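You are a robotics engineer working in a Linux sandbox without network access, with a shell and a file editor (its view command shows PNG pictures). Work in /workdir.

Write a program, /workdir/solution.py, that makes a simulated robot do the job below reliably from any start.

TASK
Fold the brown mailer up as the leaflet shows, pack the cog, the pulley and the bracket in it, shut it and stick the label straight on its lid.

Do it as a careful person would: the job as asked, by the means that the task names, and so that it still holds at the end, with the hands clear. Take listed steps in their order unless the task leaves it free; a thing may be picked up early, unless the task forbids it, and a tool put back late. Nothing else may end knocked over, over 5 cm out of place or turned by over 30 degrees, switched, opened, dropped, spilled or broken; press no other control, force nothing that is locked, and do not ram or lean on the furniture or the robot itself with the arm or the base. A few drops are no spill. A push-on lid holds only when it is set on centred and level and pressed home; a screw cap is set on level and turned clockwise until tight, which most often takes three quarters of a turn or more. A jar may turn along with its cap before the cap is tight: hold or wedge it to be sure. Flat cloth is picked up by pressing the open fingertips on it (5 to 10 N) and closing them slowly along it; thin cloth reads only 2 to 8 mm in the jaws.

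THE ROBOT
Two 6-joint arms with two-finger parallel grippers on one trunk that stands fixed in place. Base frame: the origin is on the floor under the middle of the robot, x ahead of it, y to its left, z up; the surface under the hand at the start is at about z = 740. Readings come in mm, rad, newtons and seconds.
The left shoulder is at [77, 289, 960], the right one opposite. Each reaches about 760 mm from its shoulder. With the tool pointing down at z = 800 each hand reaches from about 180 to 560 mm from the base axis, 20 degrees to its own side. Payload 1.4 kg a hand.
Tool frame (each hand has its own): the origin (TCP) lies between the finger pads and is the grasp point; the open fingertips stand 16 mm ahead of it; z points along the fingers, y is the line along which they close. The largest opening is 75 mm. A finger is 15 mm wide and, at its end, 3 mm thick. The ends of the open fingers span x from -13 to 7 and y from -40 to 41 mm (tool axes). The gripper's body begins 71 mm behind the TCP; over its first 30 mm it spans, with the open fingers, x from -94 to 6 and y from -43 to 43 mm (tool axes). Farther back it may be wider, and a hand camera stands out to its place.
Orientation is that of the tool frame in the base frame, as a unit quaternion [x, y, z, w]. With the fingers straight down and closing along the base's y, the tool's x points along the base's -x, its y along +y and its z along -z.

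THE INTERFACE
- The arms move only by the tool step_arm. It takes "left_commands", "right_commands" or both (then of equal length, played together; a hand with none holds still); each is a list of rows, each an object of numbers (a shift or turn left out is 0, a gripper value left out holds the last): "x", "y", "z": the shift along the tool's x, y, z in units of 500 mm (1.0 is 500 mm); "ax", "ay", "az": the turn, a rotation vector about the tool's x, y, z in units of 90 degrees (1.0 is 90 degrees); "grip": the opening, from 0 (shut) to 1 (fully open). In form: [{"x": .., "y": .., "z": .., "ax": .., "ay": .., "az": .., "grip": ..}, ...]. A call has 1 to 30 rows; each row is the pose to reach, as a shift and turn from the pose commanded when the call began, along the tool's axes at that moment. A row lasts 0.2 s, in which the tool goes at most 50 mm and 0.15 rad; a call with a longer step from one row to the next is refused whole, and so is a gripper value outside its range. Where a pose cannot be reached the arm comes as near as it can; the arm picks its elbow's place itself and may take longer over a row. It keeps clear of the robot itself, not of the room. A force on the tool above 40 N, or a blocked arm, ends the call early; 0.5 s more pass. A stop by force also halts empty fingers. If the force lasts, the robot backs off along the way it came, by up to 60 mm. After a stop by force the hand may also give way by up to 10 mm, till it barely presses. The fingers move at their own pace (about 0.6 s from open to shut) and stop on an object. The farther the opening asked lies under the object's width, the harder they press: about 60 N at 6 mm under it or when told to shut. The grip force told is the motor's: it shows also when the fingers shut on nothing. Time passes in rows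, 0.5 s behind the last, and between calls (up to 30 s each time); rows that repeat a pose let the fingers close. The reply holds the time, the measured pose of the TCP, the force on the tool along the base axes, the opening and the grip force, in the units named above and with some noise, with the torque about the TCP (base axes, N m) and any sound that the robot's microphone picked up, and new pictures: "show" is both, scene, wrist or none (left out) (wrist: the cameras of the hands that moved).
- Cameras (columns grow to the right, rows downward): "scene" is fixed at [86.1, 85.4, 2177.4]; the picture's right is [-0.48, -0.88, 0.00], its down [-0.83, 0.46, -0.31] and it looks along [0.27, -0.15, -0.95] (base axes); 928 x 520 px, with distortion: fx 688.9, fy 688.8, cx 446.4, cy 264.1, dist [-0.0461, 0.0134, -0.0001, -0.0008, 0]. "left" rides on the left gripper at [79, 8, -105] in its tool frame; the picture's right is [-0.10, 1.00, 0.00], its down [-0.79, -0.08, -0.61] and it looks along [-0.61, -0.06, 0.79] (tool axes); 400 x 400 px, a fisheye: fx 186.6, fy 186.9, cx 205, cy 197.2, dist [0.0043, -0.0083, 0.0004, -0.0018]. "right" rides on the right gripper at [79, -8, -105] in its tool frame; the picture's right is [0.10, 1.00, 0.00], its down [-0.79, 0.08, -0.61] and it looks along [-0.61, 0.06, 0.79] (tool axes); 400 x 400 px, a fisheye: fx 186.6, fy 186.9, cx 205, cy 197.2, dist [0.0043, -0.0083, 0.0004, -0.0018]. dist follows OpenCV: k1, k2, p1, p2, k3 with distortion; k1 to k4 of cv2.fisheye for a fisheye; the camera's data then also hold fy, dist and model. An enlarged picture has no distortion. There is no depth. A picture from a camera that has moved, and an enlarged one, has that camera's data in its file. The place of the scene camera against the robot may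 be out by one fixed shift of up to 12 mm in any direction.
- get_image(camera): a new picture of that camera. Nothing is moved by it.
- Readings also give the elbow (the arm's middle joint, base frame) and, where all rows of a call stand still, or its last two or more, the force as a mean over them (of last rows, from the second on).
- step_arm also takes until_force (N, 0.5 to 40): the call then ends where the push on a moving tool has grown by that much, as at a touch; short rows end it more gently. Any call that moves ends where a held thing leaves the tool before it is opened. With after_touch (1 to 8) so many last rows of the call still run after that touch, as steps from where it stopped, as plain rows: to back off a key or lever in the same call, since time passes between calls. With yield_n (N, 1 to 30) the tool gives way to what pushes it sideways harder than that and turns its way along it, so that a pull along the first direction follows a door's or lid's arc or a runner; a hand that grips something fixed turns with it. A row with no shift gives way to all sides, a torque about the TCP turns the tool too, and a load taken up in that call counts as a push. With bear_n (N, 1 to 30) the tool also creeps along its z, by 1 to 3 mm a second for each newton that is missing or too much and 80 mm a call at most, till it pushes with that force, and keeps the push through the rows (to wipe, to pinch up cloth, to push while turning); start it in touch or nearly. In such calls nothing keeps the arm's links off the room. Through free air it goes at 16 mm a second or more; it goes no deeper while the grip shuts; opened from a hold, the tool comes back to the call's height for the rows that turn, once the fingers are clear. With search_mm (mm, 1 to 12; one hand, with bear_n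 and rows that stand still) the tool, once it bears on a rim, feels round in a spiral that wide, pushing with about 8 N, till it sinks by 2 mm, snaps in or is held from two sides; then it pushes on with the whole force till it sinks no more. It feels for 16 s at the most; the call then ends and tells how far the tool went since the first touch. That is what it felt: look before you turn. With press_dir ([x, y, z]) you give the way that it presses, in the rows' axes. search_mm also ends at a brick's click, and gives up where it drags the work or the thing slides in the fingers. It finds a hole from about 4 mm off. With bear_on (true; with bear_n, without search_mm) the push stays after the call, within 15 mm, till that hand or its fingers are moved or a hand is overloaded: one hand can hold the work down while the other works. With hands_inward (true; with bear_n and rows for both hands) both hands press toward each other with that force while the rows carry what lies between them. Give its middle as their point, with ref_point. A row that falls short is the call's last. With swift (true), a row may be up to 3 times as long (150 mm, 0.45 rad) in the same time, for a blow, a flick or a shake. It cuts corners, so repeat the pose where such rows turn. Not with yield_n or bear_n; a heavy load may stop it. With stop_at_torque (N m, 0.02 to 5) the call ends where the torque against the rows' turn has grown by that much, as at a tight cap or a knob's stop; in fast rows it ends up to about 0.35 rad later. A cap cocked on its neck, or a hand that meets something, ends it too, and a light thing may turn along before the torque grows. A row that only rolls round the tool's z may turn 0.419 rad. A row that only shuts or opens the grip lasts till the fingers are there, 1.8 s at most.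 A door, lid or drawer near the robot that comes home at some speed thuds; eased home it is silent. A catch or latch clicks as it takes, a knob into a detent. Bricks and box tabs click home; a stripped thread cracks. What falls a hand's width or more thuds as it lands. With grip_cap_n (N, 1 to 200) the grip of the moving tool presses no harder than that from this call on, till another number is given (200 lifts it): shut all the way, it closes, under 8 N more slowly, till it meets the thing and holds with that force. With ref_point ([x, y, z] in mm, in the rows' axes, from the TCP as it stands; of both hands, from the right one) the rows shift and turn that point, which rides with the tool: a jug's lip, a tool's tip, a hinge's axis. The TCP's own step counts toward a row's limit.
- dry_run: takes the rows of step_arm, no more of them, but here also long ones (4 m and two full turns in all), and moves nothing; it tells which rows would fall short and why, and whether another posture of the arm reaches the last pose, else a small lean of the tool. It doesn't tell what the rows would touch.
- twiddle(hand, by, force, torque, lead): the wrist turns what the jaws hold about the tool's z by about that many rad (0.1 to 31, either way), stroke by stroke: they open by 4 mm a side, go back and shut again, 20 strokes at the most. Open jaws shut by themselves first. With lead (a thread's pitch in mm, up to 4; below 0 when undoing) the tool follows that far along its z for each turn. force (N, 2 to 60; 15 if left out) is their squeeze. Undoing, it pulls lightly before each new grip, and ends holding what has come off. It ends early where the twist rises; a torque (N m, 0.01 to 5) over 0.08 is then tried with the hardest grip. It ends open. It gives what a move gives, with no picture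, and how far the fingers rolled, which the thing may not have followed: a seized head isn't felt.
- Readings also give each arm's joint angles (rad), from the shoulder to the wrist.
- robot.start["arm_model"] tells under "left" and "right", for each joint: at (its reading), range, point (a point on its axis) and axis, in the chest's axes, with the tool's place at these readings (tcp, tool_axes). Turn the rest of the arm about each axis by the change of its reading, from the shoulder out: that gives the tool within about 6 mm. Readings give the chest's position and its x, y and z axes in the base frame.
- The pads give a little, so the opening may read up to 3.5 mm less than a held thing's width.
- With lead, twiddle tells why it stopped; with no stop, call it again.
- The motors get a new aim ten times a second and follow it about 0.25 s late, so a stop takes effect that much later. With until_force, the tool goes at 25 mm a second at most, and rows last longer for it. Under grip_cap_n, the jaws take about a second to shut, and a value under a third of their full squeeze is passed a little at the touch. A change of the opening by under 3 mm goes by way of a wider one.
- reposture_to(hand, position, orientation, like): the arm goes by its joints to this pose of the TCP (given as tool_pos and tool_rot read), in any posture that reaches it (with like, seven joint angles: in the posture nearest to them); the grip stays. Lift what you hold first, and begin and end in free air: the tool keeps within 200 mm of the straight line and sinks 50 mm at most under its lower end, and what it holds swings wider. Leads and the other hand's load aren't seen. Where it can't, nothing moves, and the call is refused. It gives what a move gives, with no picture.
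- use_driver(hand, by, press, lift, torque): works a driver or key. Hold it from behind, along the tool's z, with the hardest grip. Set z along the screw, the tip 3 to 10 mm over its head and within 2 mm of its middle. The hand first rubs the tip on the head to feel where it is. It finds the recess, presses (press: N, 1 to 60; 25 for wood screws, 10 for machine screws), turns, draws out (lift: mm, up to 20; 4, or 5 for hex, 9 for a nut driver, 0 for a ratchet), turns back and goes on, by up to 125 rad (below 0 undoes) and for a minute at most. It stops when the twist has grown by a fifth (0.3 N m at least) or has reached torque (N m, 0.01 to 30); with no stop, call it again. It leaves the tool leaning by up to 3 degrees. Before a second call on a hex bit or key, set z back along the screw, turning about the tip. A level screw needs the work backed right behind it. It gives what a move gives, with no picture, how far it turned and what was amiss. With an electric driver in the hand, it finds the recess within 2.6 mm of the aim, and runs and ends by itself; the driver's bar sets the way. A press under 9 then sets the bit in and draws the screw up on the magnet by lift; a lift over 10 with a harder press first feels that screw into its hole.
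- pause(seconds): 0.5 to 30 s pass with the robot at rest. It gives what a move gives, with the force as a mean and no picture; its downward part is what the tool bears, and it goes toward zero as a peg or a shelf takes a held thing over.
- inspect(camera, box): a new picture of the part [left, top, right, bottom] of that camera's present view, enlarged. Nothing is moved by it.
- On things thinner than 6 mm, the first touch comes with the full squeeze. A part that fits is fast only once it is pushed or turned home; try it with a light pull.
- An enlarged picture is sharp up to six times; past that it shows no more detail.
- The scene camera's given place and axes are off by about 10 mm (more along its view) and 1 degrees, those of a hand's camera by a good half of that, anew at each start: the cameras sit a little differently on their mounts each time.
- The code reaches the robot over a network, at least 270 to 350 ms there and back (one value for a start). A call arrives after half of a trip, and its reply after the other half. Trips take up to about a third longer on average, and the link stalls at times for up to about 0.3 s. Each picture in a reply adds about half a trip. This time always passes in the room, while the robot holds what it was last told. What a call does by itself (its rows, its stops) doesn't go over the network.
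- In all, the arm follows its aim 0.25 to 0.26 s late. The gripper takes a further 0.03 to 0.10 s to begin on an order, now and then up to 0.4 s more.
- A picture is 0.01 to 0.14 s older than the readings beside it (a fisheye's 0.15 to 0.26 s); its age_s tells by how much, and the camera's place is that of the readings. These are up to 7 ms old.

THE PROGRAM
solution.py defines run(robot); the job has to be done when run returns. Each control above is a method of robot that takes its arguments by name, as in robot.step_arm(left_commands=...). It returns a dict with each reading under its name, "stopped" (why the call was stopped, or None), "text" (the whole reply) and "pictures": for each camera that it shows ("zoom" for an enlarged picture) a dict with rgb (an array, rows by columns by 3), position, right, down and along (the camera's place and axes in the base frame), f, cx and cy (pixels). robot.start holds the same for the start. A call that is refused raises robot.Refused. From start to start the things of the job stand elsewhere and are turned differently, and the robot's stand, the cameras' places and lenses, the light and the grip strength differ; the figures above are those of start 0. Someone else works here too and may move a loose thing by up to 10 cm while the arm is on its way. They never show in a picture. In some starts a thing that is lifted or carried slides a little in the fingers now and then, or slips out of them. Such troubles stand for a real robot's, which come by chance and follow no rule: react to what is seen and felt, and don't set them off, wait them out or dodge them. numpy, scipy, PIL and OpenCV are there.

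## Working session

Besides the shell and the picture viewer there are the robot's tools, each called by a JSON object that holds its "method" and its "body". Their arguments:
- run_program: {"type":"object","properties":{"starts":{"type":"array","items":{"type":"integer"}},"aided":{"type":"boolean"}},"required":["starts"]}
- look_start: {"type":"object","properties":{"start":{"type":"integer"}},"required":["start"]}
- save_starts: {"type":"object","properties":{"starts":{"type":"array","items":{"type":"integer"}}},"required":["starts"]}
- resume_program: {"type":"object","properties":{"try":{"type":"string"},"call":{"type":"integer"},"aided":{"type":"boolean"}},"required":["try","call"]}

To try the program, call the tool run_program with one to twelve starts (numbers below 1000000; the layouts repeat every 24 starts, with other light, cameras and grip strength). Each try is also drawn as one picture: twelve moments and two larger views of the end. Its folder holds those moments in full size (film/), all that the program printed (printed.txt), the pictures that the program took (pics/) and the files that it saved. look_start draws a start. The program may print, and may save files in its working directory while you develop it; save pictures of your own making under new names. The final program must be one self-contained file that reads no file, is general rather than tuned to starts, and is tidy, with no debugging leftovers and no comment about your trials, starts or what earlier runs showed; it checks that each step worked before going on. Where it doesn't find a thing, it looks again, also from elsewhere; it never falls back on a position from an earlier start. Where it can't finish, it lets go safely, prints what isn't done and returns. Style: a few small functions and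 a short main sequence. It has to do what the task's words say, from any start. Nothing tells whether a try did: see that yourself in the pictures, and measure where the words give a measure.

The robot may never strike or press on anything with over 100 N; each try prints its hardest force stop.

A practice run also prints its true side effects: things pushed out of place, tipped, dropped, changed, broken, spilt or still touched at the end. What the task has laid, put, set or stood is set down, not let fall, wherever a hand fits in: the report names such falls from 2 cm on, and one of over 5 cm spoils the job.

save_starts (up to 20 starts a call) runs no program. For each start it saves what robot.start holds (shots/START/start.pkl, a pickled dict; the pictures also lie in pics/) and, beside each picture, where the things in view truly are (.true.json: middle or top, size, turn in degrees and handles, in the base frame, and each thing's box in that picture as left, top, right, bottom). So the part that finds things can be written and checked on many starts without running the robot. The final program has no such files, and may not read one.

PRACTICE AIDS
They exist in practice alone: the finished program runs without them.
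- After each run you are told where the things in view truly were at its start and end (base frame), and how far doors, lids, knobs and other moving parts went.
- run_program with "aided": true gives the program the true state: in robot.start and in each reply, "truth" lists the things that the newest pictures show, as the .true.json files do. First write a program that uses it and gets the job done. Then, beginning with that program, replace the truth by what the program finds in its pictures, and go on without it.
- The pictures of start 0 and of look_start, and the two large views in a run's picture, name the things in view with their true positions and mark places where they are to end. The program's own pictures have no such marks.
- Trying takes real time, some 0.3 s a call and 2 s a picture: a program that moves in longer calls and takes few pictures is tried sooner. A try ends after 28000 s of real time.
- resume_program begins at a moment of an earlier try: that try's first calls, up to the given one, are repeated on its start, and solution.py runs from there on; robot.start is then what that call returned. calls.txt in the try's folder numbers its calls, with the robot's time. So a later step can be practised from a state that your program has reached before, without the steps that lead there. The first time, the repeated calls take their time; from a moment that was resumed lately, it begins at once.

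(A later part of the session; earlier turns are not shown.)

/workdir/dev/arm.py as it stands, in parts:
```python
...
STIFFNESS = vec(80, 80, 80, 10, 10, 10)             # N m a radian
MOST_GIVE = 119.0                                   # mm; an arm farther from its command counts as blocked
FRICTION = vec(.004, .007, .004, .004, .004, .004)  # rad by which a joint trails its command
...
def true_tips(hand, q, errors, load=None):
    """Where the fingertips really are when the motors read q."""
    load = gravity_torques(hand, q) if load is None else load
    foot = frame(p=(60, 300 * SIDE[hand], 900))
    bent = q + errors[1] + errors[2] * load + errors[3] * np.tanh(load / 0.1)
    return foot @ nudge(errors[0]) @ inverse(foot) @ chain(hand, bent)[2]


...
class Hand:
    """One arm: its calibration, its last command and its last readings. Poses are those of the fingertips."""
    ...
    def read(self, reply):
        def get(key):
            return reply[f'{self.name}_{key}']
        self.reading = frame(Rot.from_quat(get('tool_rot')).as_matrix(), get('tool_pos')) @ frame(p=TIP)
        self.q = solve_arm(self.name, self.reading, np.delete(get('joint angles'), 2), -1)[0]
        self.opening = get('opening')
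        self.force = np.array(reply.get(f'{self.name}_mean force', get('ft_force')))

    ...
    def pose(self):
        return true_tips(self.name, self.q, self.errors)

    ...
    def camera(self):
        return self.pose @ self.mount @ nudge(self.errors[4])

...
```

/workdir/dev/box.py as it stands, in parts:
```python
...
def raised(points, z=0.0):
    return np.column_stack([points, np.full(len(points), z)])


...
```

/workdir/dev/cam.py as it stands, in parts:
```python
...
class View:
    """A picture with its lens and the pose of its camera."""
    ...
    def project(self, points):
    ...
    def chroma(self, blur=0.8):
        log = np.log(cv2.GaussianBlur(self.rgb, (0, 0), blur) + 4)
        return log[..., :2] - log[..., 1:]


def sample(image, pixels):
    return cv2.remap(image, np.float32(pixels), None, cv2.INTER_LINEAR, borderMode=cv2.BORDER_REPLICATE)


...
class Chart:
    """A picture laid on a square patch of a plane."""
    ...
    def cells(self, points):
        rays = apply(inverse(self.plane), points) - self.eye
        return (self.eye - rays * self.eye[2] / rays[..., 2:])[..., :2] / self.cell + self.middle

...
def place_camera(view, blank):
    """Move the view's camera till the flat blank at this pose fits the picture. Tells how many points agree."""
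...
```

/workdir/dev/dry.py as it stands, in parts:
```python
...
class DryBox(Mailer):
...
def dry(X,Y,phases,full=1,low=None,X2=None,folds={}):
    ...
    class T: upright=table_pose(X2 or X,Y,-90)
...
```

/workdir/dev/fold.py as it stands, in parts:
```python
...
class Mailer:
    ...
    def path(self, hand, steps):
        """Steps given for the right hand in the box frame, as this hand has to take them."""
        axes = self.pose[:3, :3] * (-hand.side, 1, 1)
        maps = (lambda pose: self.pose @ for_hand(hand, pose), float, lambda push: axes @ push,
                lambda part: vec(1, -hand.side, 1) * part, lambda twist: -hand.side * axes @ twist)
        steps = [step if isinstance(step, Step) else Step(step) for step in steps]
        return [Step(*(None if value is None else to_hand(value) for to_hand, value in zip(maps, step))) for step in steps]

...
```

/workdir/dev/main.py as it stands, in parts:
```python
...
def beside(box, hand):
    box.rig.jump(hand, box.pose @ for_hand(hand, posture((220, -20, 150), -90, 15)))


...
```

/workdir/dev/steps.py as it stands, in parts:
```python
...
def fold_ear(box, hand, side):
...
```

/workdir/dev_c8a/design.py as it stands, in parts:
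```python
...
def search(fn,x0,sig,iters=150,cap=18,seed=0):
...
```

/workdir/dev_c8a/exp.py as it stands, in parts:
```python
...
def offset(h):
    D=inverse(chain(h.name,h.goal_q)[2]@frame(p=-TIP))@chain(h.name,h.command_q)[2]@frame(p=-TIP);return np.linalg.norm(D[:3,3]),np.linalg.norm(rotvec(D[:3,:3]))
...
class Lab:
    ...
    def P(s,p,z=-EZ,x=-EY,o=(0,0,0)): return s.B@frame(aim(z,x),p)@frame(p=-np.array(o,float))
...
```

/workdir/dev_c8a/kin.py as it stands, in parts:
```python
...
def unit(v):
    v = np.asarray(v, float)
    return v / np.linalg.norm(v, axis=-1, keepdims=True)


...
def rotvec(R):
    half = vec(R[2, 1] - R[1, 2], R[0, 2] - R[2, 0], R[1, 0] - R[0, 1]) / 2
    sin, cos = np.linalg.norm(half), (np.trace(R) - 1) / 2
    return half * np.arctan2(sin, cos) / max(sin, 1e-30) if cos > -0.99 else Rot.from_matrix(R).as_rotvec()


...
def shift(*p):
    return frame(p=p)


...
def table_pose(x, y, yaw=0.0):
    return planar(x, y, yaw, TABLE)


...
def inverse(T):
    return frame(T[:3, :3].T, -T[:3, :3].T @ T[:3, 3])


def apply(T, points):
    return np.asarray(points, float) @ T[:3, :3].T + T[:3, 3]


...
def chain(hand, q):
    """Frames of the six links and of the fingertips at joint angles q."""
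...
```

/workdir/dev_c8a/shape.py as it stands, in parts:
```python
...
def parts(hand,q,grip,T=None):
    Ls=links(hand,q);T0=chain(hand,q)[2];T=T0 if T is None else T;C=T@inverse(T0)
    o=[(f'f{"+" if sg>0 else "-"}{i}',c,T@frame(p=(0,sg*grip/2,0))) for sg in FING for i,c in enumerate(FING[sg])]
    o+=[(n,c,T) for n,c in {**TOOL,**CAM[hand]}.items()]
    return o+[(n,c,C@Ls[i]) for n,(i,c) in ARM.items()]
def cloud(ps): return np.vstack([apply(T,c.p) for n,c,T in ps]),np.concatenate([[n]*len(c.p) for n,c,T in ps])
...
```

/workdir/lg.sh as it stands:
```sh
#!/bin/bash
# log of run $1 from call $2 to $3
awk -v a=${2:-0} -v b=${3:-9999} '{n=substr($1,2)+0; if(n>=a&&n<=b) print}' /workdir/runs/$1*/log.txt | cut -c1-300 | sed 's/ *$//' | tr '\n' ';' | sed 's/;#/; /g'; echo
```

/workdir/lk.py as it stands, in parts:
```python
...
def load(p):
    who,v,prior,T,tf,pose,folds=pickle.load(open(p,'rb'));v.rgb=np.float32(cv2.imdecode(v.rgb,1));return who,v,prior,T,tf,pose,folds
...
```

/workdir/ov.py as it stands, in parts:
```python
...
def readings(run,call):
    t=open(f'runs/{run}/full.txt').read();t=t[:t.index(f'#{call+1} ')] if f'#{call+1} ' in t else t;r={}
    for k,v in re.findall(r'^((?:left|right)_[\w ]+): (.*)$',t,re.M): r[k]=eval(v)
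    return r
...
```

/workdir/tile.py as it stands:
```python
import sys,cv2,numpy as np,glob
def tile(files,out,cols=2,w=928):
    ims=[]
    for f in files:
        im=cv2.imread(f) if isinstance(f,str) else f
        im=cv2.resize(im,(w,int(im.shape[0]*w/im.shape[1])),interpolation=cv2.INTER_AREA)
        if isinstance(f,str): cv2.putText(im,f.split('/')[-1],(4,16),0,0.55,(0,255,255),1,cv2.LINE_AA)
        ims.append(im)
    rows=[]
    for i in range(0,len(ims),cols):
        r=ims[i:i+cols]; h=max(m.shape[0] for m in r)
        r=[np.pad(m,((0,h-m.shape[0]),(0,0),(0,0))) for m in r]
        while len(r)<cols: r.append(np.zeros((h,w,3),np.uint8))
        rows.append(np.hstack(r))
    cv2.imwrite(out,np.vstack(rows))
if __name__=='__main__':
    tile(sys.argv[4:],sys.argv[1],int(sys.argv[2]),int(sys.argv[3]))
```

```bash
cd /workdir; ./lg.sh 089_start29 410 460; awk '/^#44[4-9] |^#45[0-7] /{p=1} /^#458 /{p=0} p' runs/089_start29/full.txt | grep -E "^#|left_tool_pos|left_opening|left_ft_force|^box" | tr '\n' ' ' | sed 's/left_//g; s/ #/\n#/g' | cut -c1-220; ./lg.sh 089_start26 235 288
```

```text
#410 flaps; 412 pinch 2.6; 415 flaps LT=92 X=399 Y=52 front=88 yaw=-91; 421 fold_tuck back=85 tuck=124; 427 fold_wing LI=88 LT=91 RW=90 back=88 front=87; 431 pinch 2.6; 434 flaps RI=101 RT=78 Z=2 tuck=60; 440 fold_wing LW=88 X=401 Y=50 front=84 lid=-0; 443 flaps Z=0 tuck=57; 443 == flaps; 446 shutting RBE=90; 460 shutting LI=94 LT=86 X=359 Y=225 Z=93 back=91 lid=16 tilt=24 tuck=70 yaw=-46 ERR (12 42 -6.8) !lid+69 !tuck+20 !back-8 0.41; 460 FAIL main:127 shutting lab:23 look fold:147 look arm.Failed: the mailer is not to be seen as it should be;
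#444 step_arm {'right_commands': 20} tool_pos: [443.8, 251.4, 929.6] ft_force: [-1.0, -0.2, -0.7] opening: 58.6 box[401, 50, 741] -91 t0 back=88 front=84 LW=88 RBE=89 RFE=89 RI=102 RO=90 RT=78 RW=90
#445 step_arm {'right_commands': 8} tool_pos: [443.9, 251.4, 929.7] ft_force: [-0.2, -1.0, 0.0] opening: 58.6 box[401, 50, 741] -91 t0 back=88 front=84 LW=88 RBE=90 RFE=90 RI=102 RO=90 RT=78 RW=90
#446 inspect {'camera': 'scene', 'box': [384, 191, 558, 362]} box[401, 50, 741] -91 t0 back=88 front=84 LW=88 RBE=90 RFE=90 RI=102 RO=90 RT=78 RW=90
#447 step_arm {'commands': 12} tool_pos: [439.7, 62.4, 984.6] ft_force: [-2.0, 0.9, -1.3] opening: 58.6 box[401, 50, 741] -91 t0 back=88 front=84 RBE=90 RFE=90 RI=102 RO=90 RT=78 RW=90 tuck=57
#448 step_arm {'commands': 12} tool_pos: [437.5, 67.4, 894.5] ft_force: [0.6, -0.4, -0.5] opening: 43.8 box[401, 50, 741] -91 t0 LT=90 LW=88 lid=1 RBE=90 RFE=90 RI=102 RO=90 RT=78 RW=90 tuck=48
#449 step_arm {'commands': 11} tool_pos: [374.4, 62.4, 861.9] ft_force: [-3.0, 2.7, 10.8] opening: 40.0 box[397, 51, 741] -89 t0 LT=89 LW=88 lid=49 RBE=90 RFE=90 RI=102 RO=90 RT=78 RW=90 tuck=41
#450 step_arm {'commands': 3} tool_pos: [386.2, 62.5, 869.2] ft_force: [-6.4, 7.9, 15.0] opening: 40.3 box[398, 51, 742] -89 t1 LT=88 LW=88 lid=46 RBE=90 RFE=90 RI=102 RO=90 RT=78 RW=90 tuck=40
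#451 step_arm {'commands': 7} tool_pos: [393.7, 62.9, 875.9] ft_force: [2.9, 0.8, 7.0] opening: 51.8 box[398, 51, 741] -89 t0 LT=86 LW=88 lid=20 RBE=90 RFE=90 RI=102 RO=90 RT=78 RW=90 tuck=53
#452 step_arm {'commands': 10} tool_pos: [391.8, 63.0, 867.8] ft_force: [-2.3, 1.3, 11.3] opening: 49.0 box[397, 51, 741] -89 t0 LT=86 LW=88 lid=30 RBE=90 RFE=90 RI=102 RO=90 RT=78 RW=90 tuck=58
#453 step_arm {'commands': 6} tool_pos: [380.5, 63.8, 859.2] ft_force: [-1.3, 3.4, 11.1] opening: 55.0 box[395, 50, 741] -88 t0 LT=86 LW=88 lid=29 RBE=90 RFE=90 RI=101 RO=90 RT=78 RW=90 tuck=70
#454 step_arm {'commands': 9} tool_pos: [343.6, 74.5, 878.4] ft_force: [-0.2, -0.7, -2.7] opening: 54.7 box[340, 65, 745] -89 t2 LT=86 LW=88 lid=16 RBE=90 RFE=90 RI=101 RO=90 RT=78 RW=90 tuck=70
#455 step_arm {'commands': 9} tool_pos: [400.4, 255.0, 955.1] ft_force: [-2.8, -1.1, -2.0] opening: 54.7 box[359, 225, 834] -46 t24 back=91 front=84 LBE=90 LI=94 LO=90 LT=86 LW=88 lid=16 RW=90 tuck=70
#456 step_arm {'right_commands': 5} tool_pos: [400.4, 254.9, 955.3] ft_force: [-0.8, 0.7, -0.2] opening: 54.7 box[359, 225, 834] -46 t24 back=91 front=84 LBE=90 LI=94 LO=90 LT=86 LW=88 lid=16 RW=90 tuck=70
#457 step_arm {'right_commands': 15} tool_pos: [400.6, 255.0, 955.4] ft_force: [-0.6, -1.1, -1.0] opening: 54.7 box[359, 225, 834] -46 t24 back=91 front=84 LBE=90 LI=94 LO=90 LT=86 LW=88 lid=16 RW=90 tuck=70 
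#235 overbend_front LFE=-17 LO=0 RFE=-17 X=407 Y=55 front=82 yaw=-90; 250 overbend_back LBE=-6 LFE=-12 LI=35 LT=15 RBE=-6 RFE=-13 back=145 lid=1; 253 overbend LI=30 LT=13; 253 == overbend; 255 pinch 2.5; 258 make_side X=412 Y=58 back=75 front=90; 264 fold_ear RBE=-4 RI=30 X=410 Y=62; 270 fold_ear RFE=66; 275 raise_side LO=2 RBE=-14 RFE=84 RI=32 RO=37 RT=12 Z=2 back=66  !RFE-18; 280 == right_side; 282 lock_side RBE=-6 RFE=90 RI=34 RO=90 RT=99 Y=66 Z=9 back=59 tilt=9 ERR (0.4 4.5 -0.1) !RT-64 !RI+76 !RBE+96 !front+9; 286 STOP row 5 (right hand): the force on the tool passed its limit at 40 N; 287 STOP row 6 (right hand): the arm was blocked (hand on something outside); 288 STOP row 13 (right hand): the arm was blocked (hand on something outside);
```

```bash
cd /workdir; cat > fl.sh <<'E'
#!/bin/bash
# readings of run $1, hand $2, calls $3..$4
awk -v a=$3 -v b=$4 '/^#[0-9]+ /{n=substr($1,2)+0; p=(n>=a&&n<=b)} p' /workdir/runs/$1*/full.txt | grep -E "^#|$2_tool_pos|$2_opening|$2_ft_force|^box" | tr '\n' ' ' | sed "s/$2_//g; s/ #/\n#/g; s/tool_pos: //g; s/ft_force:/F/g; s/opening:/o/g; s/step_arm //g; s/'commands': //g" | grep -v inspect | cut -c1-${5:-200}
E
chmod +x fl.sh; ./fl.sh 089_start26 right 259 263; cat > t40.py <<'E'
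import sys; sys.path.insert(0,'/workdir/dev')
from dry import *
def e(box,job):
    l,r=box.rig.hands;beside(box,r);box.folds['check']=1;fold_ear(box,r,1)
for b in (86,80,75,70): print(b,dry(412,58,[e],2,folds={'back':b,'front':90,'right back ear':-6,'right top':12,'right inner':32}))
E
python t40.py; for s in 24 29 33 36 37 44 45 46; do echo -n "$s: "; grep -E "make_side|fold_ear|STOP|OOR|click|lock_side" runs/089_start$s/log.txt | grep -v "left the tool" | sed -E 's/ (X|Y|Z|yaw|[LR][ITO])=[-0-9]*//g; s/ ![LR][TI][-+0-9]*//g; s/fold_ear/e/; s/make_side/ms/; s/lock_side/ls/;s/sounds? heard[^c]*//' | cut -c1-90 | tr '\n' ';'; echo; done
```

```text
#259 {10} [496.7, -117.5, 786.7] F [-21.8, -3.1, 29.5] o 0.0 box[412, 58, 742] -91 t0 back=75 front=90 LBE=-6 LFE=-12 RBE=-6 RI=32 RT=10 RW=1
#260 {14} [423.9, -27.8, 776.8] F [-1.6, -1.6, 0.9] o 0.0 box[410, 62, 742] -90 t0 back=75 front=91 LFE=-12 RBE=-4 RFE=-13 RI=32 RT=10 RW=1
#261 {6} [451.7, -14.0, 773.1] F [-0.6, -0.7, -0.1] o 0.0 box[410, 62, 742] -90 t0 back=75 front=91 LFE=-12 lid=1 RBE=-4 RFE=-13 RT=10 RW=1
#262 {7} [432.0, -70.5, 772.4] F [0.7, -0.6, 1.3] o 0.0 box[410, 62, 742] -90 t0 back=75 front=91 LFE=-12 RBE=-4 RFE=-13 RI=30 RT=9 RW=1
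#263 {3} [431.5, -112.0, 833.2] F [0.9, -0.3, -1.3] o 0.0 box[410, 62, 742] -90 t0 back=75 front=91 LFE=-12 RBE=-4 RFE=-13 RI=30 RT=9 RW=1 
86 ['fold_ear:160 card -1 r:f-2~right wing']
80 ['fold_ear:160 card -1 r:body~right wing']
75 []
70 []
24: #268 ms back=76 front=90  ;#274 e RBE=78 back=69  ;#280 e RFE=92  ;#292 ls RBE=89 front=81  ;#299 heard: click;#309 ms front=90  ;#315 e LBE=78 LW=-1 back=88  ;#321 e LFE=92  ;#333 ls LBE=89 LFE=89 lid=-0  ;#338 heard: click;
29: #215 STOP row 9 (right hand): the arm was blocked;#216 STOP row 5 (right hand): the arm was blocked;#276 ms back=76 front=90  !front-18 ;#282 e RBE=78 back=65  !front-17 ;#288 e RFE=91  !front-17 ;#300 ls RBE=89 RFE=90 front=82  ;#304 heard: click;#314 ms front=90  ;#320 e LBE=77 LW=-2  ;#326 e LFE=92  ;#338 ls LBE=89 LFE=90  ;#344 heard: click;
33: #268 ms back=76 front=89  0.75;#274 e RBE=79 back=65  !RBE-21 ;#280 e RFE=92  !LFE-13 !RFE-72 !RBE-22 ;#292 ls RBE=89 RFE=89 front=82  !front+15 !LFE-18 0.7;#298 heard: click;#308 ms front=89 ERR (-2.5 0.3 -0.7) ;#314 e LBE=80 LW=-1 back=86  ;#320 e LFE=91  !LFE-87 ;#334 ls LBE=89 LFE=89 lid=0  0.71;#338 heard: click;
36: #319 ms back=76 front=90  ;#325 e RBE=76 back=69  ;#331 e RFE=92  ;#343 ls RBE=89 front=83  ;#348 heard: click;#358 ms front=90  ;#364 e LBE=80 LW=-2 back=87 ERR (1.9 -0.4 -0.2) ;#370 e LFE=92  ;#382 ls LBE=89 LFE=89 back=86 lid=-0  ;#387 heard: click;
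37: #311 ms back=77 front=90  ;#317 e RBE=76 back=68  ;#323 e RFE=92  ;#335 ls RBE=89 front=83  ;#340 heard: click;#350 ms front=90  ;#356 e LBE=80 LW=-2 back=87  ;#362 e LFE=92  ;#374 ls LBE=89 LFE=89  ;#379 heard: click;#498 STOP row 7 (left hand): the force on the tool passed its limit at 40 N;
44: #294 ms back=75 front=90  ;#300 e RBE=74 back=66  ;#306 e RFE=92  !LFE-13 ;#318 ls RBE=88 RFE=89 front=82  ;#324 heard: click;#334 ms front=89  ;#340 e LBE=79 LW=-1 back=87  ;#346 e LFE=91  ;#358 ls LBE=89 LFE=89 back=85 lid=-0  ;#362 heard: click;
45: #267 ms back=75 front=90  !LFE-42 ;#273 e RBE=81 back=68  !LFE-41 ;#279 e RFE=92  !LFE-41 ;#291 ls RBE=89 front=82  !LFE-42 ;#296 heard: click;#306 ms front=90  ;#312 e LBE=78 LW=-2 back=88  ;#318 e LFE=91  ;#330 ls LBE=89 LFE=89 lid=0  ;#335 heard: click;
46: #216 STOP row 7 (right hand): the arm was blocked;#217 STOP row 4 (right hand): the arm was blocked;#222 STOP row 9 (right hand): the arm was blocked;#223 STOP row 4 (right hand): the arm was blocked;#283 ms back=77 front=90  !LFE-35 ;#289 e RBE=82 back=67  !LFE-35 ;#295 e RFE=92  !LFE-35 ;#307 ls RBE=89 RFE=90 front=82 lid=-1 ERR (-0.2 -10 0) !back-7 !front+8 !lid+8 !LFE-35 0.7;#312 heard: click;#322 ms front=90  !back-5 !lid+11 ;#328 e LBE=85 LW=-2 back=85  ;#334 e LFE=92  !LO+14 ;#346 ls LBE=89 LFE=90 lid=-0  ;#351 heard: click;
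```

```bash
cd /workdir; cat > t41.py <<'E'
import sys; sys.path.insert(0,'/workdir/dev')
from lab import *
import glob
def at(run,n,hand='right'):
    t=open(f'runs/{run}/full.txt').read();t=t[t.index(f'#{n} '):]
    return np.delete(eval(re.search(hand+r'_joint angles: (\[.*\])',t)[1]),2),re.search(hand+r'_ft_force: (\[.*\])',t)[1]
for run,ns,L in (('089_start26',(259,286,287),(474,-330,-98)),('089_start29',(215,216),(478,-354,-72)),('089_start46',(216,217,222),(538,-260,-90))):
    box,job,_=pickle.load(open(glob.glob(f'runs/{run}/state*_recalibrate.pkl')[0],'rb'));h=box.rig.right
    F=box.G@table_pose(*L)@shift(0,43,0);print(run,job['table'].flat[:2,3],job['table'].upright[:2,3],F[:2,3])
    for n in ns:
        q,f=at(run,n);T=true_tips('right',q,h.errors);A,nm=cloud(parts('right',q,0,T));P=apply(inverse(F),A)
        d=np.max([np.abs(P[:,0])-60,np.abs(P[:,1])-59,P[:,2]-75],0);i=d.argmin();j=A[:,2].argmin()
        print(n,f,T[:3,3],'feeder',d[i].round(),nm[i],P[i].round(),'low',nm[j],A[j].round(),q)
E
python t41.py; ./lg.sh 089_start29 195 222;  ./lg.sh 089_start46 205 226; grep -A1 "^#215 " runs/089_start29/full.txt | cut -c1-300
```

```text
089_start26 [375.  55.] [405.  60.] [ 513.1  -331.95]
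259 [-21.8, -3.1, 29.5] [ 496.12 -103.87  775.58] feeder -1.0 cam [-58. -43.  74.] low f+0 [ 495. -108.  771.] [ 0.28  0.63  2.01 -0.12  0.99 -1.23]
286 [1.2, -0.2, 0.0] [445.5  -24.07 751.6 ] feeder 159.0 l4 [-219. -215.  223.] low f-0 [441. -27. 747.] [ 0.74  0.7   1.95 -0.15  2.06  0.65]
287 [0.4, 0.0, 0.2] [442.5  -24.95 750.06] feeder 159.0 l4 [-215. -218.  214.] low f+0 [438. -22. 746.] [ 0.74  0.7   1.95 -0.13  2.05  0.65]
089_start29 [375.  45.] [405.  60.] [ 530.35 -327.27]
215 [1.5, 1.4, -1.0] [383.13 193.05 748.92] feeder 206.0 upper [-266. -259.  280.] low f-0 [378. 191. 746.] [0.77 1.08 1.33 0.09 1.1  0.77]
216 [1.3, 1.0, -0.3] [385.16 194.67 749.99] feeder 206.0 upper [-266. -260.  281.] low f-0 [380. 192. 747.] [0.77 1.07 1.35 0.07 1.11 0.77]
089_start46 [405.  35.] [405.  35.] [ 589.22 -280.62]
216 [1.7, 1.1, -0.7] [411.12 191.87 746.77] feeder 174.0 fore [-234. -223.  247.] low f-0 [406. 189. 744.] [0.81 1.21 1.03 0.28 1.11 0.78]
217 [-0.1, -0.3, 1.0] [410.26 192.09 746.52] feeder 173.0 fore [-233. -224.  246.] low f-0 [405. 189. 743.] [0.81 1.21 1.05 0.26 1.11 0.78]
222 [1.2, 1.2, -0.9] [411.58 193.76 748.42] feeder 172.0 fore [-232. -226.  246.] low f-0 [406. 191. 745.] [0.81 1.2  1.07 0.22 1.11 0.79]
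#207 start_walls RI=33 RT=12  0.74; 215 STOP row 9 (right hand): the arm was blocked; 216 STOP row 5 (right hand): the arm was blocked;
#213 start_walls RI=31 RT=13 Y=63  0.74; 216 STOP row 7 (right hand): the arm was blocked; 217 STOP row 4 (right hand): the arm was blocked; 222 STOP row 9 (right hand): the arm was blocked; 223 STOP row 4 (right hand): the arm was blocked;
#215 step_arm {'left_commands': 9, 'right_commands': 9}
time: 311.0
```

```bash
cd /workdir; sed -n 28,31p dev/exp.py; cat > t42.py <<'E'
import sys; sys.path.insert(0,'/workdir/dev')
from dry import *
import dry as D
NOTES[0]=lambda *a:None
rec={}
old=Hand.advance
def adv(h,row):
    old(h,row);g=h.command_q-h.goal_q
    fr=[f for f in inspect.stack(0) if f.filename.split('/')[-1] in('steps.py','shut.py','label.py')]
    if not fr: return
    k=f'{h.name[0]} {fr[0].function}:{fr[0].lineno}';o=offset(h)
    A,B=(chain(h.name,q)[2]@shift(0,0,-16) for q in(h.goal_q,h.command_q))
    if o[0]>rec.get(k,(100,))[0]: rec[k]=(o[0].round(),o[1].round(2),g.round(2),(B[:3,3]-A[:3,3]).round(),h.push.round())
Hand.advance=adv
low=[]
dry(405,60,'walls overbend right_side right_lock'.split(),0,low)
for k,v in rec.items(): print(k,*v)
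E
python t42.py
```

```text
def offset(h):
    D=inverse(chain(h.name,h.goal_q)[2]@frame(p=-TIP))@chain(h.name,h.command_q)[2]@frame(p=-TIP);return np.linalg.norm(D[:3,3]),np.linalg.norm(rotvec(D[:3,:3]))
class Dry(Rig):
    """offline: follows goals exactly, reports clearances"""
r lift_flap:27 119.0 0.32 [ 0.    0.11  0.05  0.14  0.12 -0.04] [-38. -61. -95.] [  0.   0. -14.]
r lift_flap:30 117.0 0.3 [ 0.01  0.11  0.05  0.12  0.12 -0.03] [-40. -54. -95.] [ -0.   2. -15.]
r lift_flap:32 119.0 0.32 [ 0.    0.11  0.05  0.14  0.12 -0.04] [-38. -61. -95.] [  0.   0. -15.]
r start_walls:81 120.0 0.32 [-0.    0.13  0.07  0.1   0.1  -0.  ] [-62. -54. -87.] [  0.   0. -19.]
```

```bash
cd /workdir; sed -i 's/^MOST_GIVE = 119.0/MOST_GIVE = 112.0/' dev/arm.py; cat > t43.py <<'E'
import sys; sys.path.insert(0,'/workdir/dev')
from dry import *
import glob
NOTES[0]=lambda *a:None
low=[]
print(dry(405,60,'walls overbend right_side right_lock left_side left_lock flaps shutting'.split(),1,low))
P=np.vstack([p[(p[:,2]<85)&(p[:,0]>200)] for k,p in low]);K=np.concatenate([[k]*int(((p[:,2]<85)&(p[:,0]>200)).sum()) for k,p in low])
for y in range(-200,200,25):
    m=(P[:,1]>=y)&(P[:,1]<y+25)
    if m.any(): i=P[m,0].argmax();print(y,P[m][i].round()[::2],K[m][i],end='; ')
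print()
for n in range(24):
    tr=[]
    for f in glob.glob(f'shots/{n}/pics/*.true.json'):
        j=json.load(open(f));tr+=j if isinstance(j,list) else j.get('things',j.get('truth',[]))
    t=[t for t in tr if t['name']=='label'][0];F=table_pose(*t['centre'][:2],t['yaw'])@shift(0,43,0)
    def gap(X,Y):
        Q=apply(inverse(F)@table_pose(X,Y,-90),P);return np.linalg.norm(np.maximum(np.abs(Q[:,:2]+(0,0))-(60,59),0),axis=1).min()
    Y=next(Y for Y in range(-50,200,5) if gap(405,Y)>15)
    g=glob.glob(f'runs/089_start{n+24}/state*_survey.pkl');T=pickle.load(open(g[0],'rb'))[1]['table'] if g else None
    if Y>10: print(n,F[:2,3].round(),'needs',Y,T and T.upright[:2,3],end='; ')
E
python t43.py
```

```text
['regrip:16 margin 0.03', 'tip_over:47 margin 0.03', 'overbend_front:143 arms 2 f-2 body', 'overbend_front:143 arms 0 f-3 body', 'overbend_front:145 arms 2 f-2 body', 'hold_back:232 margin 0.03', 'fold_tuck:34 margin 0.03', 'ance(p,str) else p)(box,{\'table\':T})\n                     ~~~~~~~~~~~~~~~~~~~~~~~~~~~~~~~~~~~~~~~~~~~~~^^^^^^^^^^^^^^^^^\n  File "/workdir/dev/main.py", line 127, in shutting\n    box.look(right, lid=90)\n    ~~~~~~~~^^^^^^^^^^^^^^^\nTypeError: DryBox.look() takes 1 positional argument but 2 were given\n']
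-175 [262.  84.] take_handle:59; -150 [266.  85.] take_handle:59; -125 [308.  67.] fold_ear:160; -100 [309.  69.] fold_ear:160; -75 [293.  57.] fold_ear:164; -50 [296.  78.] fold_ear:168; -25 [315.  84.] take_handle:58; 0 [315.  84.] take_handle:58; 25 [315.  84.] take_handle:58; 50 [320.  83.] fold_ear:160; 75 [329.  72.] fold_ear:160; 100 [324.  77.] fold_ear:160; 125 [238.  84.] start_walls:88; 
1 [ 554. -295.] needs 90 [405.  75.]; 2 [ 517. -336.] needs 75 [405.  60.]; 3 [ 400. -298.] needs 105 None; 5 [ 519. -341.] needs 65 [405.  60.]; 9 [ 600. -300.] needs 15 [415.  25.]; 15 [ 586. -345.] needs 15 None; 19 [ 460. -357.] needs 55 None; 22 [ 581. -260.] needs 115 [405.  35.]; 
```

```bash
cd /workdir; grep -h " table " runs/089_start*/log.txt | tr '\n' ';'; python - <<'E'
import sys; sys.path.insert(0,'/workdir/dev')
from lab import *
import glob
o=[]
for n in (46,33):
    T=pickle.load(open(glob.glob(f'runs/089_start{n}/state*_survey.pkl')[0],'rb'))[1]['table']
    f=sorted(glob.glob(f'runs/089_start{n}/pics/*scene.png'))[2];print(f)
    im=sample(cv2.imread(f),T.chart.pixels);im[(T.room<0)&(T.room>-7)]=(0,0,255)
    cv2.polylines(im,[np.int32(T.chart.cells(apply(T.upright,raised(WORKING_ROOM))))],True,(0,255,0))
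    o.append(cv2.resize(im,None,fx=2,fy=2))
cv2.imwrite('v/a.png',np.hstack(o))
E
```

```text
#51 table 252 636 (375 25) (405 25);#51 table 200 608 (375 50) (405 75);#51 table 232 640 (375 55) (405 60);#51 table 300 596 (400 25) (405 25);#51 table 216 640 (375 45) (405 60);#51 table 340 540 (440 25) (415 25);#51 table 336 604 (435 25) (410 25);#51 table 288 640 (390 25) (405 25);#51 table 204 612 (375 25) (405 25);#51 table 200 620 (375 25) (405 25);#51 table 292 640 (395 25) (405 25);#51 table 304 640 (405 35) (405 35);runs/089_start46/pics/056_scene.png
runs/089_start33/pics/056_scene.png
```

View /workdir/v/a.png

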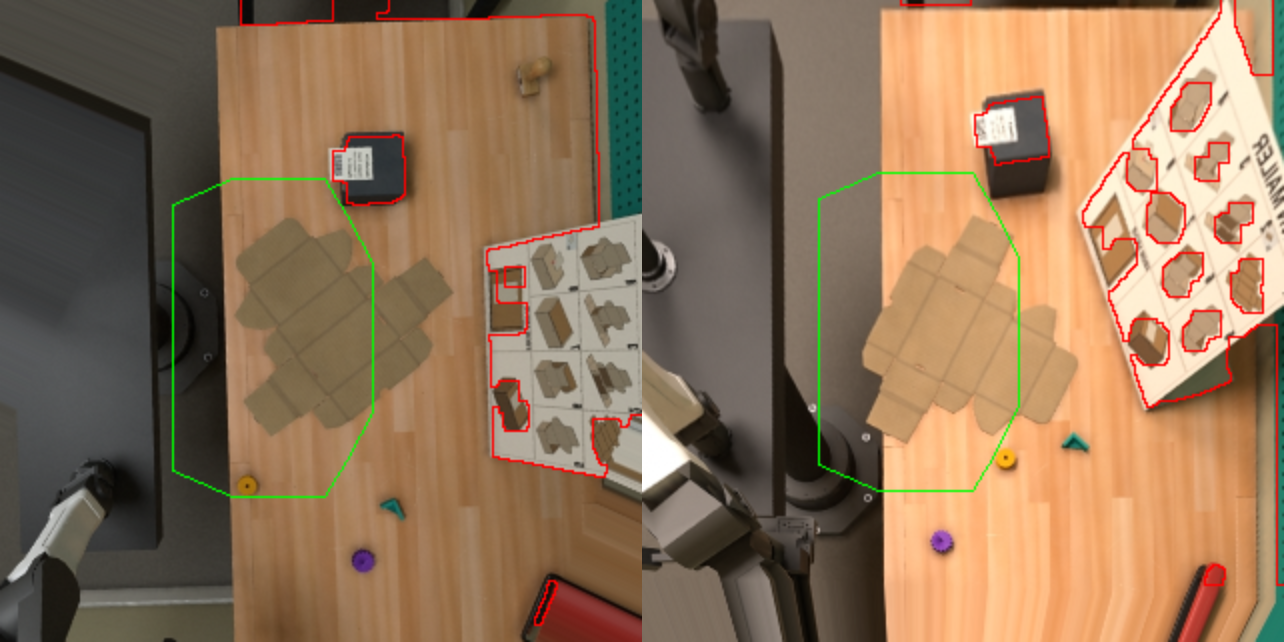

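```bash
cd /workdir; ./lg.sh 089_start28 52 120 | sed -E 's/[0-9]+ found [^;]*; //g'; ./lg.sh 089_start34 52 110| sed -E 's/[0-9]+ found [^;]*; //g'; grep -h "close look bracket" runs/089_start{24,29,33,36,37,46,26}/log.txt | cut -d' ' -f5- | tr '\n' ';'; f(){ ls runs/089_start$1/pics/*left.png | sort -V | tail -1; }; python tile.py v/a.png 4 360 $(f 25) $(f 44) $(f 45) $(f 34)
```

```text
#59 close look cog ((-6 1) 0) 0.78; 60 grasped 0 43; 71 close look cog ((-5 1) 0) 0.78; 72 grasped 0 43; 83 close look cog ((-5 2) 0) 0.77; 84 grasped 0 43; 95 close look cog ((-5 3) 0) 0.78; 96 grasped 0 43; 107 close look cog ((-5 3) 0) 0.79; 108 grasped 0 43; 119 close look cog ((-5 0) 0) 0.81; 120 grasped 0 43;
#59 close look cog ((1 2) 0) 0.82; 60 grasped 41 43; 61 aside cog (641 274) (580 375) 8.21; 74 close look bracket ((0 3) 4) 0.72; 75 grasped 0 7; 86 close look bracket ((8 12) 12) 0.61; 87 grasped 0 7; 98 close look bracket ((3 5) -4) 0.7; 99 grasped 0 7; 110 close look bracket ((5 8) 0) 0.65;
((6 -2) 0) 0.7;((2 1) -4) 0.75;((-1 -1) 4) 0.54;((-3 0) -4) 0.53;((-1 -1) 0) 0.66;((3 3) -4) 0.74;((1 3) -4) 0.73;((3 2) -4) 0.72;((4 2) -8) 0.72;((2 0) -8) 0.75;((4 1) -4) 0.75;((3 1) -12) 0.72;((3 5) -8) 0.74;((2 4) -8) 0.74;((2 2) -8) 0.74;((4 1) 0) 0.64;((3 3) -8) 0.7;((3 3) -8) 0.7;((4 5) -8) 0.72;((5 5) -4) 0.71;((2 -0) -0) 0.63;((-3 -2) 4) 0.52;((0 -4) 4) 0.51;
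```

View /workdir/v/a.png

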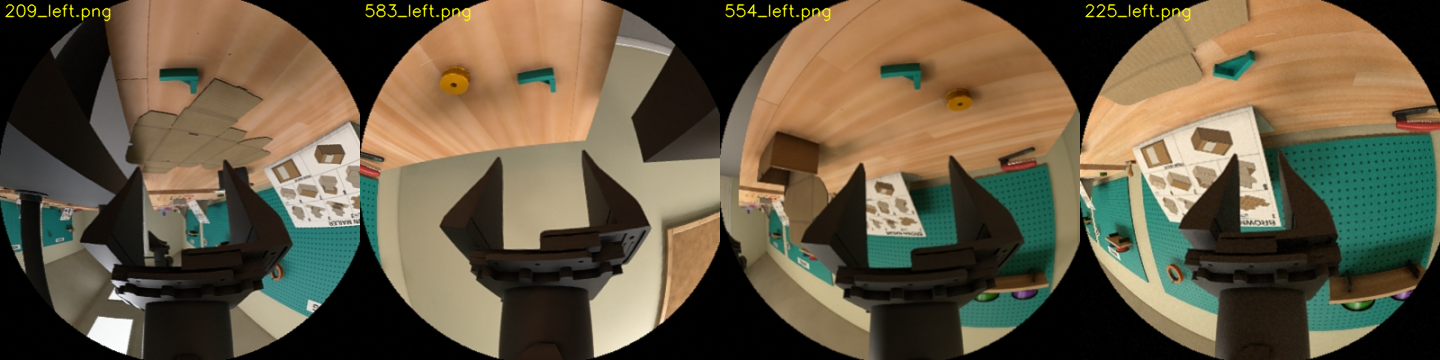

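```bash
cd /workdir; cat >> dev/lab.py <<'E'
def load(run,phase):
    import glob
    return pickle.load(open(glob.glob(f'/workdir/runs/{run}/state*_{phase}.pkl')[0],'rb'))[:2]
def picture(run,n):
    """the picture of call n"""
    import glob
    t=open(f'/workdir/runs/{run}/full.txt').read();calls=[int(c) for c in re.findall(r'^#(\d+) (?:inspect|get_image)',t,re.M)]
    fs=sorted(glob.glob(f'/workdir/runs/{run}/pics/*.png'),key=lambda f:int(f.split('/')[-1].split('_')[0]))[-len(calls):];f=fs[calls.index(n)]
    return View({**json.load(open(f[:-3]+'json')),'rgb':cv2.imread(f)[...,::-1]})
def angles(run,n,hand):
    t=open(f'/workdir/runs/{run}/full.txt').read()+f'\n#{n+1} ';t=t[:t.index(f'\n#{n+1} ')]
    g=lambda k:eval(re.findall(hand.name+'_'+k+r': ([^\n]*)',t)[-1])
    hand.read({f'{hand.name}_{k}':g(k) for k in('tool_rot','tool_pos','joint angles','opening','ft_force')})
E
cat > t44.py <<'E'
import sys; sys.path.insert(0,'/workdir/dev')
from lab import *
o=[]
for s,ns in ((28,(59,71)),(34,(59,74)),(25,(179,)),(44,(528,)),(45,(501,))):
    run=f'089_start{s}';box,job=load(run,'survey' if ns[0]<300 else 'recalibrate');h=box.rig.left
    for n in ns:
        angles(run,n,h);v=picture(run,n);v.pose=h.camera
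        if n<300:
            a=place_camera(v,box.pose);D=v.pose@inverse(h.camera);print(s,n,a,'cam',v.pose[:3,3]-h.camera[:3,3],'tip',(D@h.pose)[:3,3]-h.pose[:3,3],np.degrees(rotvec(D[:3,:3])),h.q)
        c=v.chroma();col=PARTS['bracket'].colour;al=c@unit(col);m=(al>.3)[50:110,140:240];print('   ',np.percentile(c[50:110,140:240][m],(10,30,50,70,90),axis=0).T.ravel() if m.any() else '')
        if s!=28: o.append(np.vstack([v.rgb[50:110,140:240,::-1],np.dstack([al>.3,al>.52*1.3,al>.96*np.linalg.norm(c,axis=-1)])[50:110,140:240]*255]))
    if s in(28,34): angles(run,n+1,h);print('  at',h.pose[:3,3],np.degrees(np.arccos(-h.pose[2,2])),apply(h.pose,(6,0,0)))
cv2.imwrite('v/a.png',cv2.resize(np.uint8(np.hstack(o[1:])),None,fx=3,fy=3,interpolation=0))
E
python t44.py; ./lg.sh 089_start28 0 72
```

```text
28 59 180 cam [ 1.46  1.02 -0.55] tip [1.69 0.82 0.36] [-0.24 -0.29 -0.  ] [0.34 0.19 2.18 0.14 1.6  0.07]
    
28 71 270 cam [-360.17   68.33  -51.11] tip [-361.7    49.02   -9.75] [ 13.07 -23.65 -10.56] [0.34 0.24 2.11 0.15 1.6  0.07]
    
  at [456.42 184.16 743.5 ] 39.70763059162176 [451.96 185.36 739.66]
34 59 121 cam [-2.82 -1.34 -2.11] tip [-2.25 -1.64 -0.33] [-0.05 -0.72 -0.1 ] [0.03 0.81 1.24 0.45 1.58 0.02]
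    
34 74 69 cam [-5.56  2.78 -1.49] tip [-4.61  4.03  0.02] [-0.03 -0.66  0.57] [ 0.26  1.27  0.44  0.58  1.43 -0.12]
    [-1.92 -1.68 -1.37 -1.19 -0.7   0.14  0.16  0.18  0.21  0.32]
  at [709.17  84.37 743.82] 46.760000264253776 [705.36  85.9  739.45]
25 179 365 cam [-2.86 -2.48  1.39] tip [-1.13 -2.18  1.26] [ 0.11 -0.37  0.6 ] [ 0.24 -0.26  2.56  0.52  0.97 -0.94]
    [-1.3  -1.11 -0.97 -0.88 -0.53  0.07  0.09  0.17  0.36  0.41]
    [-1.27 -1.15 -1.05 -0.92 -0.51  0.1   0.14  0.18  0.21  0.24]
    [-1.36 -1.23 -1.03 -0.92 -0.49  0.18  0.21  0.27  0.37  0.42]
#46 calibrated (4 6) 2.17 11; 46 G (16 27 1.5); 50 found bracket (-0.8 -0.1 7.5) 0.6; 51 table 300 596 (400 25) (405 25); 51 == survey; 54 found bracket (-0.8 -0.1 7.5) 0.6; 59 close look cog ((-6 1) 0) 0.78; 60 grasped 0 43; 66 found bracket (-0.8 -0.1 7.5) 0.6; 71 close look cog ((-5 1) 0) 0.78; 72 grasped 0 43;
```

View /workdir/v/a.png

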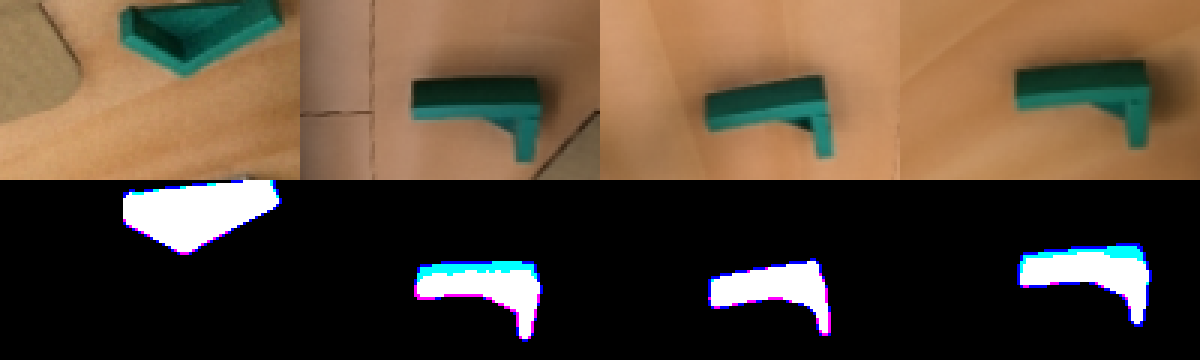

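```bash
cd /workdir; for p in cog pulley; do echo -n "$p: "; for s in 24 25 29 33 36 37 44 45 46; do grep -h -A1 "close look $p" runs/089_start$s/log.txt | sed -E 's/.*\(\((.*)\) 0\) (.*)/(\1) \2/; s/.*grasped (.*) .*/g\1;/' | grep -v '^--' | tr '\n' ' '; done; echo; done; grep -h calibrated runs/089*/log.txt | cut -d' ' -f3- | tr '\n' ';'; cat > t45.py <<'E'
import sys; sys.path.insert(0,'/workdir/dev')
from lab import *
o=[]
for s,n,name,p in ((28,59,'cog',(440,164,141)),(34,59,'cog',(636,287,-150)),(34,74,'bracket',(719,119,103)),(25,179,'bracket',(269,163,-173)),(44,528,'pulley',(382,376,-126))):
    run=f'089_start{s}';box,job=load(run,'survey' if n<300 else 'recalibrate');h=box.rig.left
    angles(run,n,h);v=picture(run,n);v.pose=h.camera;T=box.G@table_pose(*p)
    c=np.int32(v.project(T[:3,3]));im=cv2.resize(np.uint8(v.rgb[c[1]-30:c[1]+40,c[0]-35:c[0]+35,::-1]),None,fx=4,fy=4,interpolation=cv2.INTER_CUBIC)
    for z in(0,16): cv2.polylines(im,[np.int32((v.project(apply(T,raised(PARTS[name].outline,z)))-c+(35.5,30.5))*4)],True,(0,255,255))
    o.append(im);angles(run,n+1,h);P=inverse(T)@h.pose;print(s,name,'tip',P[:3,3],'dir',P[:3,2])
cv2.imwrite('v/a.png',np.hstack(o))
E
python t45.py
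```

```text
cog: (-2 2) 0.85 g41; (-5 2) 0.83 g41; (-1 2) 0.83 g42; (-4 1) 0.8 g41; (-4 4) 0.8 g41; (-2 3) 0.84 g42; (-5 3) 0.91 g41; (-3 4) 0.83 g41; (-4 3) 0.81 g41; (-3 3) 0.82 g41; (-5 6) 0.78 g40; (-3 2) 0.8 g41; 
pulley: (0 1) 0.87 g36; (0 2) 0.87 g36; (-3 2) 0.79 g35; (-1 2) 0.9 g35; (0 2) 0.85 g36; (-2 1) 0.81 g35; (-2 3) 0.81 g36; (-2 2) 0.82 g36; (1 3) 0.87 g36; (-1 4) 0.83 g36; (0 2) 0.84 g36; (-2 5) 0.88 g35; (1 6) 0.85 g36; (-1 2) 0.83 g36; 
(6 6) 0.91 2.95;(12 12) 0.84 2.45;(6 6) 0.9 2.53;(6 6) 0.74 2.68;(12 12) 0.9 4.03;(4 6) 2.17 11;(6 5) 0.82 2.15;(12 12) 0.83 2.41;(6 6) 1.02 3.04;(12 11) 1.16 4.91;(5 6) 0.82 2.97;(6 6) 0.92 2.99;(12 12) 1.1 4.04;(6 6) 0.95 3.2;(12 12) 0.96 3.17;(6 6) 0.88 2.6;(12 12) 0.99 2.81;(6 6) 0.71 1.91;(12 12) 1 3.41;(5 5) 1.2 5.07;(12 12) 1.13 4.16;28 cog tip [4.83 5.6  3.63] dir [-0.59 -0.24 -0.77]
34 cog tip [-0.09  1.08  2.93] dir [-0.56  0.32 -0.77]
34 bracket tip [-20.67  17.29   3.82] dir [-0.41 -0.6  -0.69]
25 bracket tip [  1.98  -6.61 131.16] dir [-0.07  0.64 -0.76]
44 pulley tip [ 45.73 -90.99 130.68] dir [-0.52 -0.38 -0.77]
```

View /workdir/v/a.png

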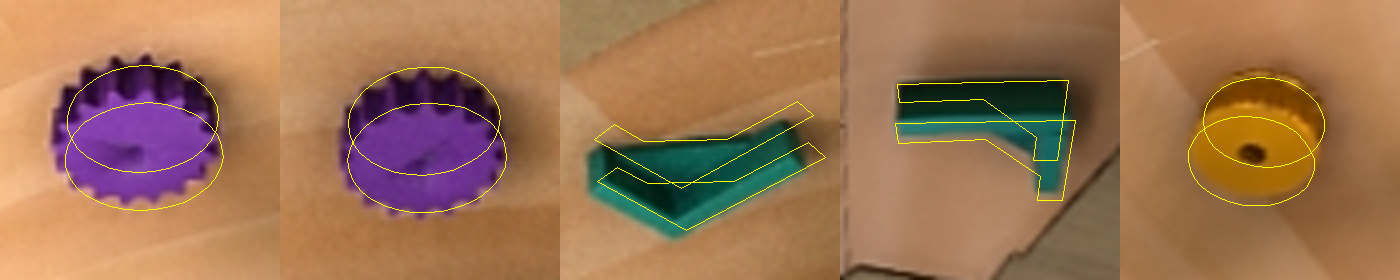

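```bash
cd /workdir; cat > t46.py <<'E'
import sys; sys.path.insert(0,'/workdir/dev')
from lab import *
o=[]
for s,n,name,p in ((34,49,'bracket',(719,119,103)),(25,49,'bracket',(269,163,-173)),(46,49,'bracket',(612,414,67)),(33,49,'bracket',(723,263,43)),(45,49,'bracket',(421,369,-121))):
    run=f'089_start{s}';box,job=load(run,'survey')
    v=picture(run,n);v.pose=box.rig.scene_error@v.pose;T=box.G@table_pose(*p)
    c=Chart(v,T@shift(0,0,16),35,.25);im=np.uint8(sample(v.rgb,c.pixels)[...,::-1]).copy()
    for z in(0,16): cv2.polylines(im,[np.int32(c.cells(apply(T,raised(PARTS[name].outline,z))))],True,(0,z*15,255))
    o.append(im);print(c.eye[:2]/c.eye[2])
cv2.imwrite('v/a.png',np.hstack(o))
E
python t46.py; grep -h -o '"name": "bracket"[^}]*' shots/0/pics/*scene*.true.json | cut -c1-200; python -c "
import json,glob
for t in json.load(open(glob.glob('/workdir/shots/0/pics/*scene*.true.json')[0])):
    if t['name'] in('cog','pulley','bracket'):print(t)"
```

```text
[-0.11  0.49]
[0.13 0.13]
[-0.4  0.1]
[0.12 0.55]
[0.61 0.35]
"name": "bracket", "centre": [406.0, 326.0, 748.0], "size": [44.0, 32.0, 16.0], "yaw": 146.0, "tilt": 0, "foot_top_z": [740.0, 756.0], "box": [253, 380, 274, 403]Traceback (most recent call last):
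  File "<string>", line 4, in <module>
    if t['name'] in('cog','pulley','bracket'):print(t)
       ~^^^^^^^^
TypeError: string indices must be integers, not 'str'
```

View /workdir/v/a.png

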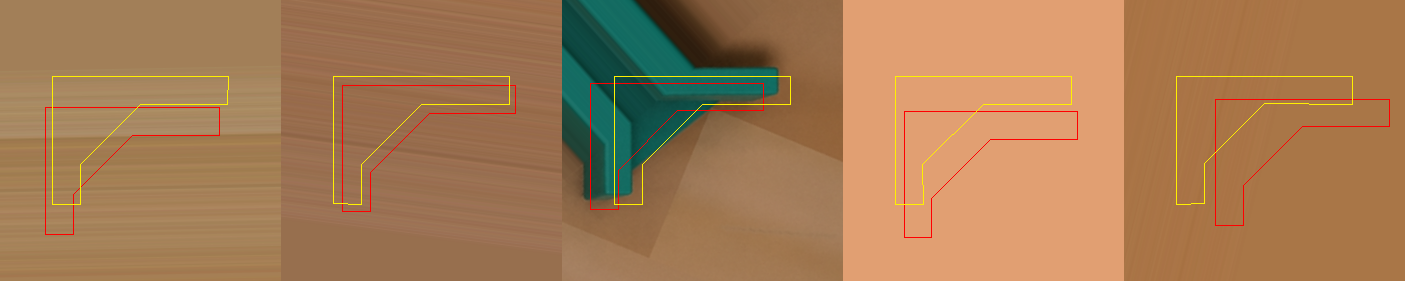

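```bash
cd /workdir; sed -i 's/,49,/,50,/g' t46.py; python t46.py >/dev/null; grep -h -o -E '"name": "(cog|pulley)"[^}]*' shots/0/pics/*scene*.true.json | cut -c1-100
```

```text
"name": "cog", "centre": [510.0, 370.0, 748.0], "size": [43.0, 43.0, 16.0], "yaw": 41.0, "tilt": 0, 
"name": "pulley", "centre": [349.0, 250.0, 748.0], "size": [38.0, 36.0, 16.0], "yaw": -14.0, "tilt":
```

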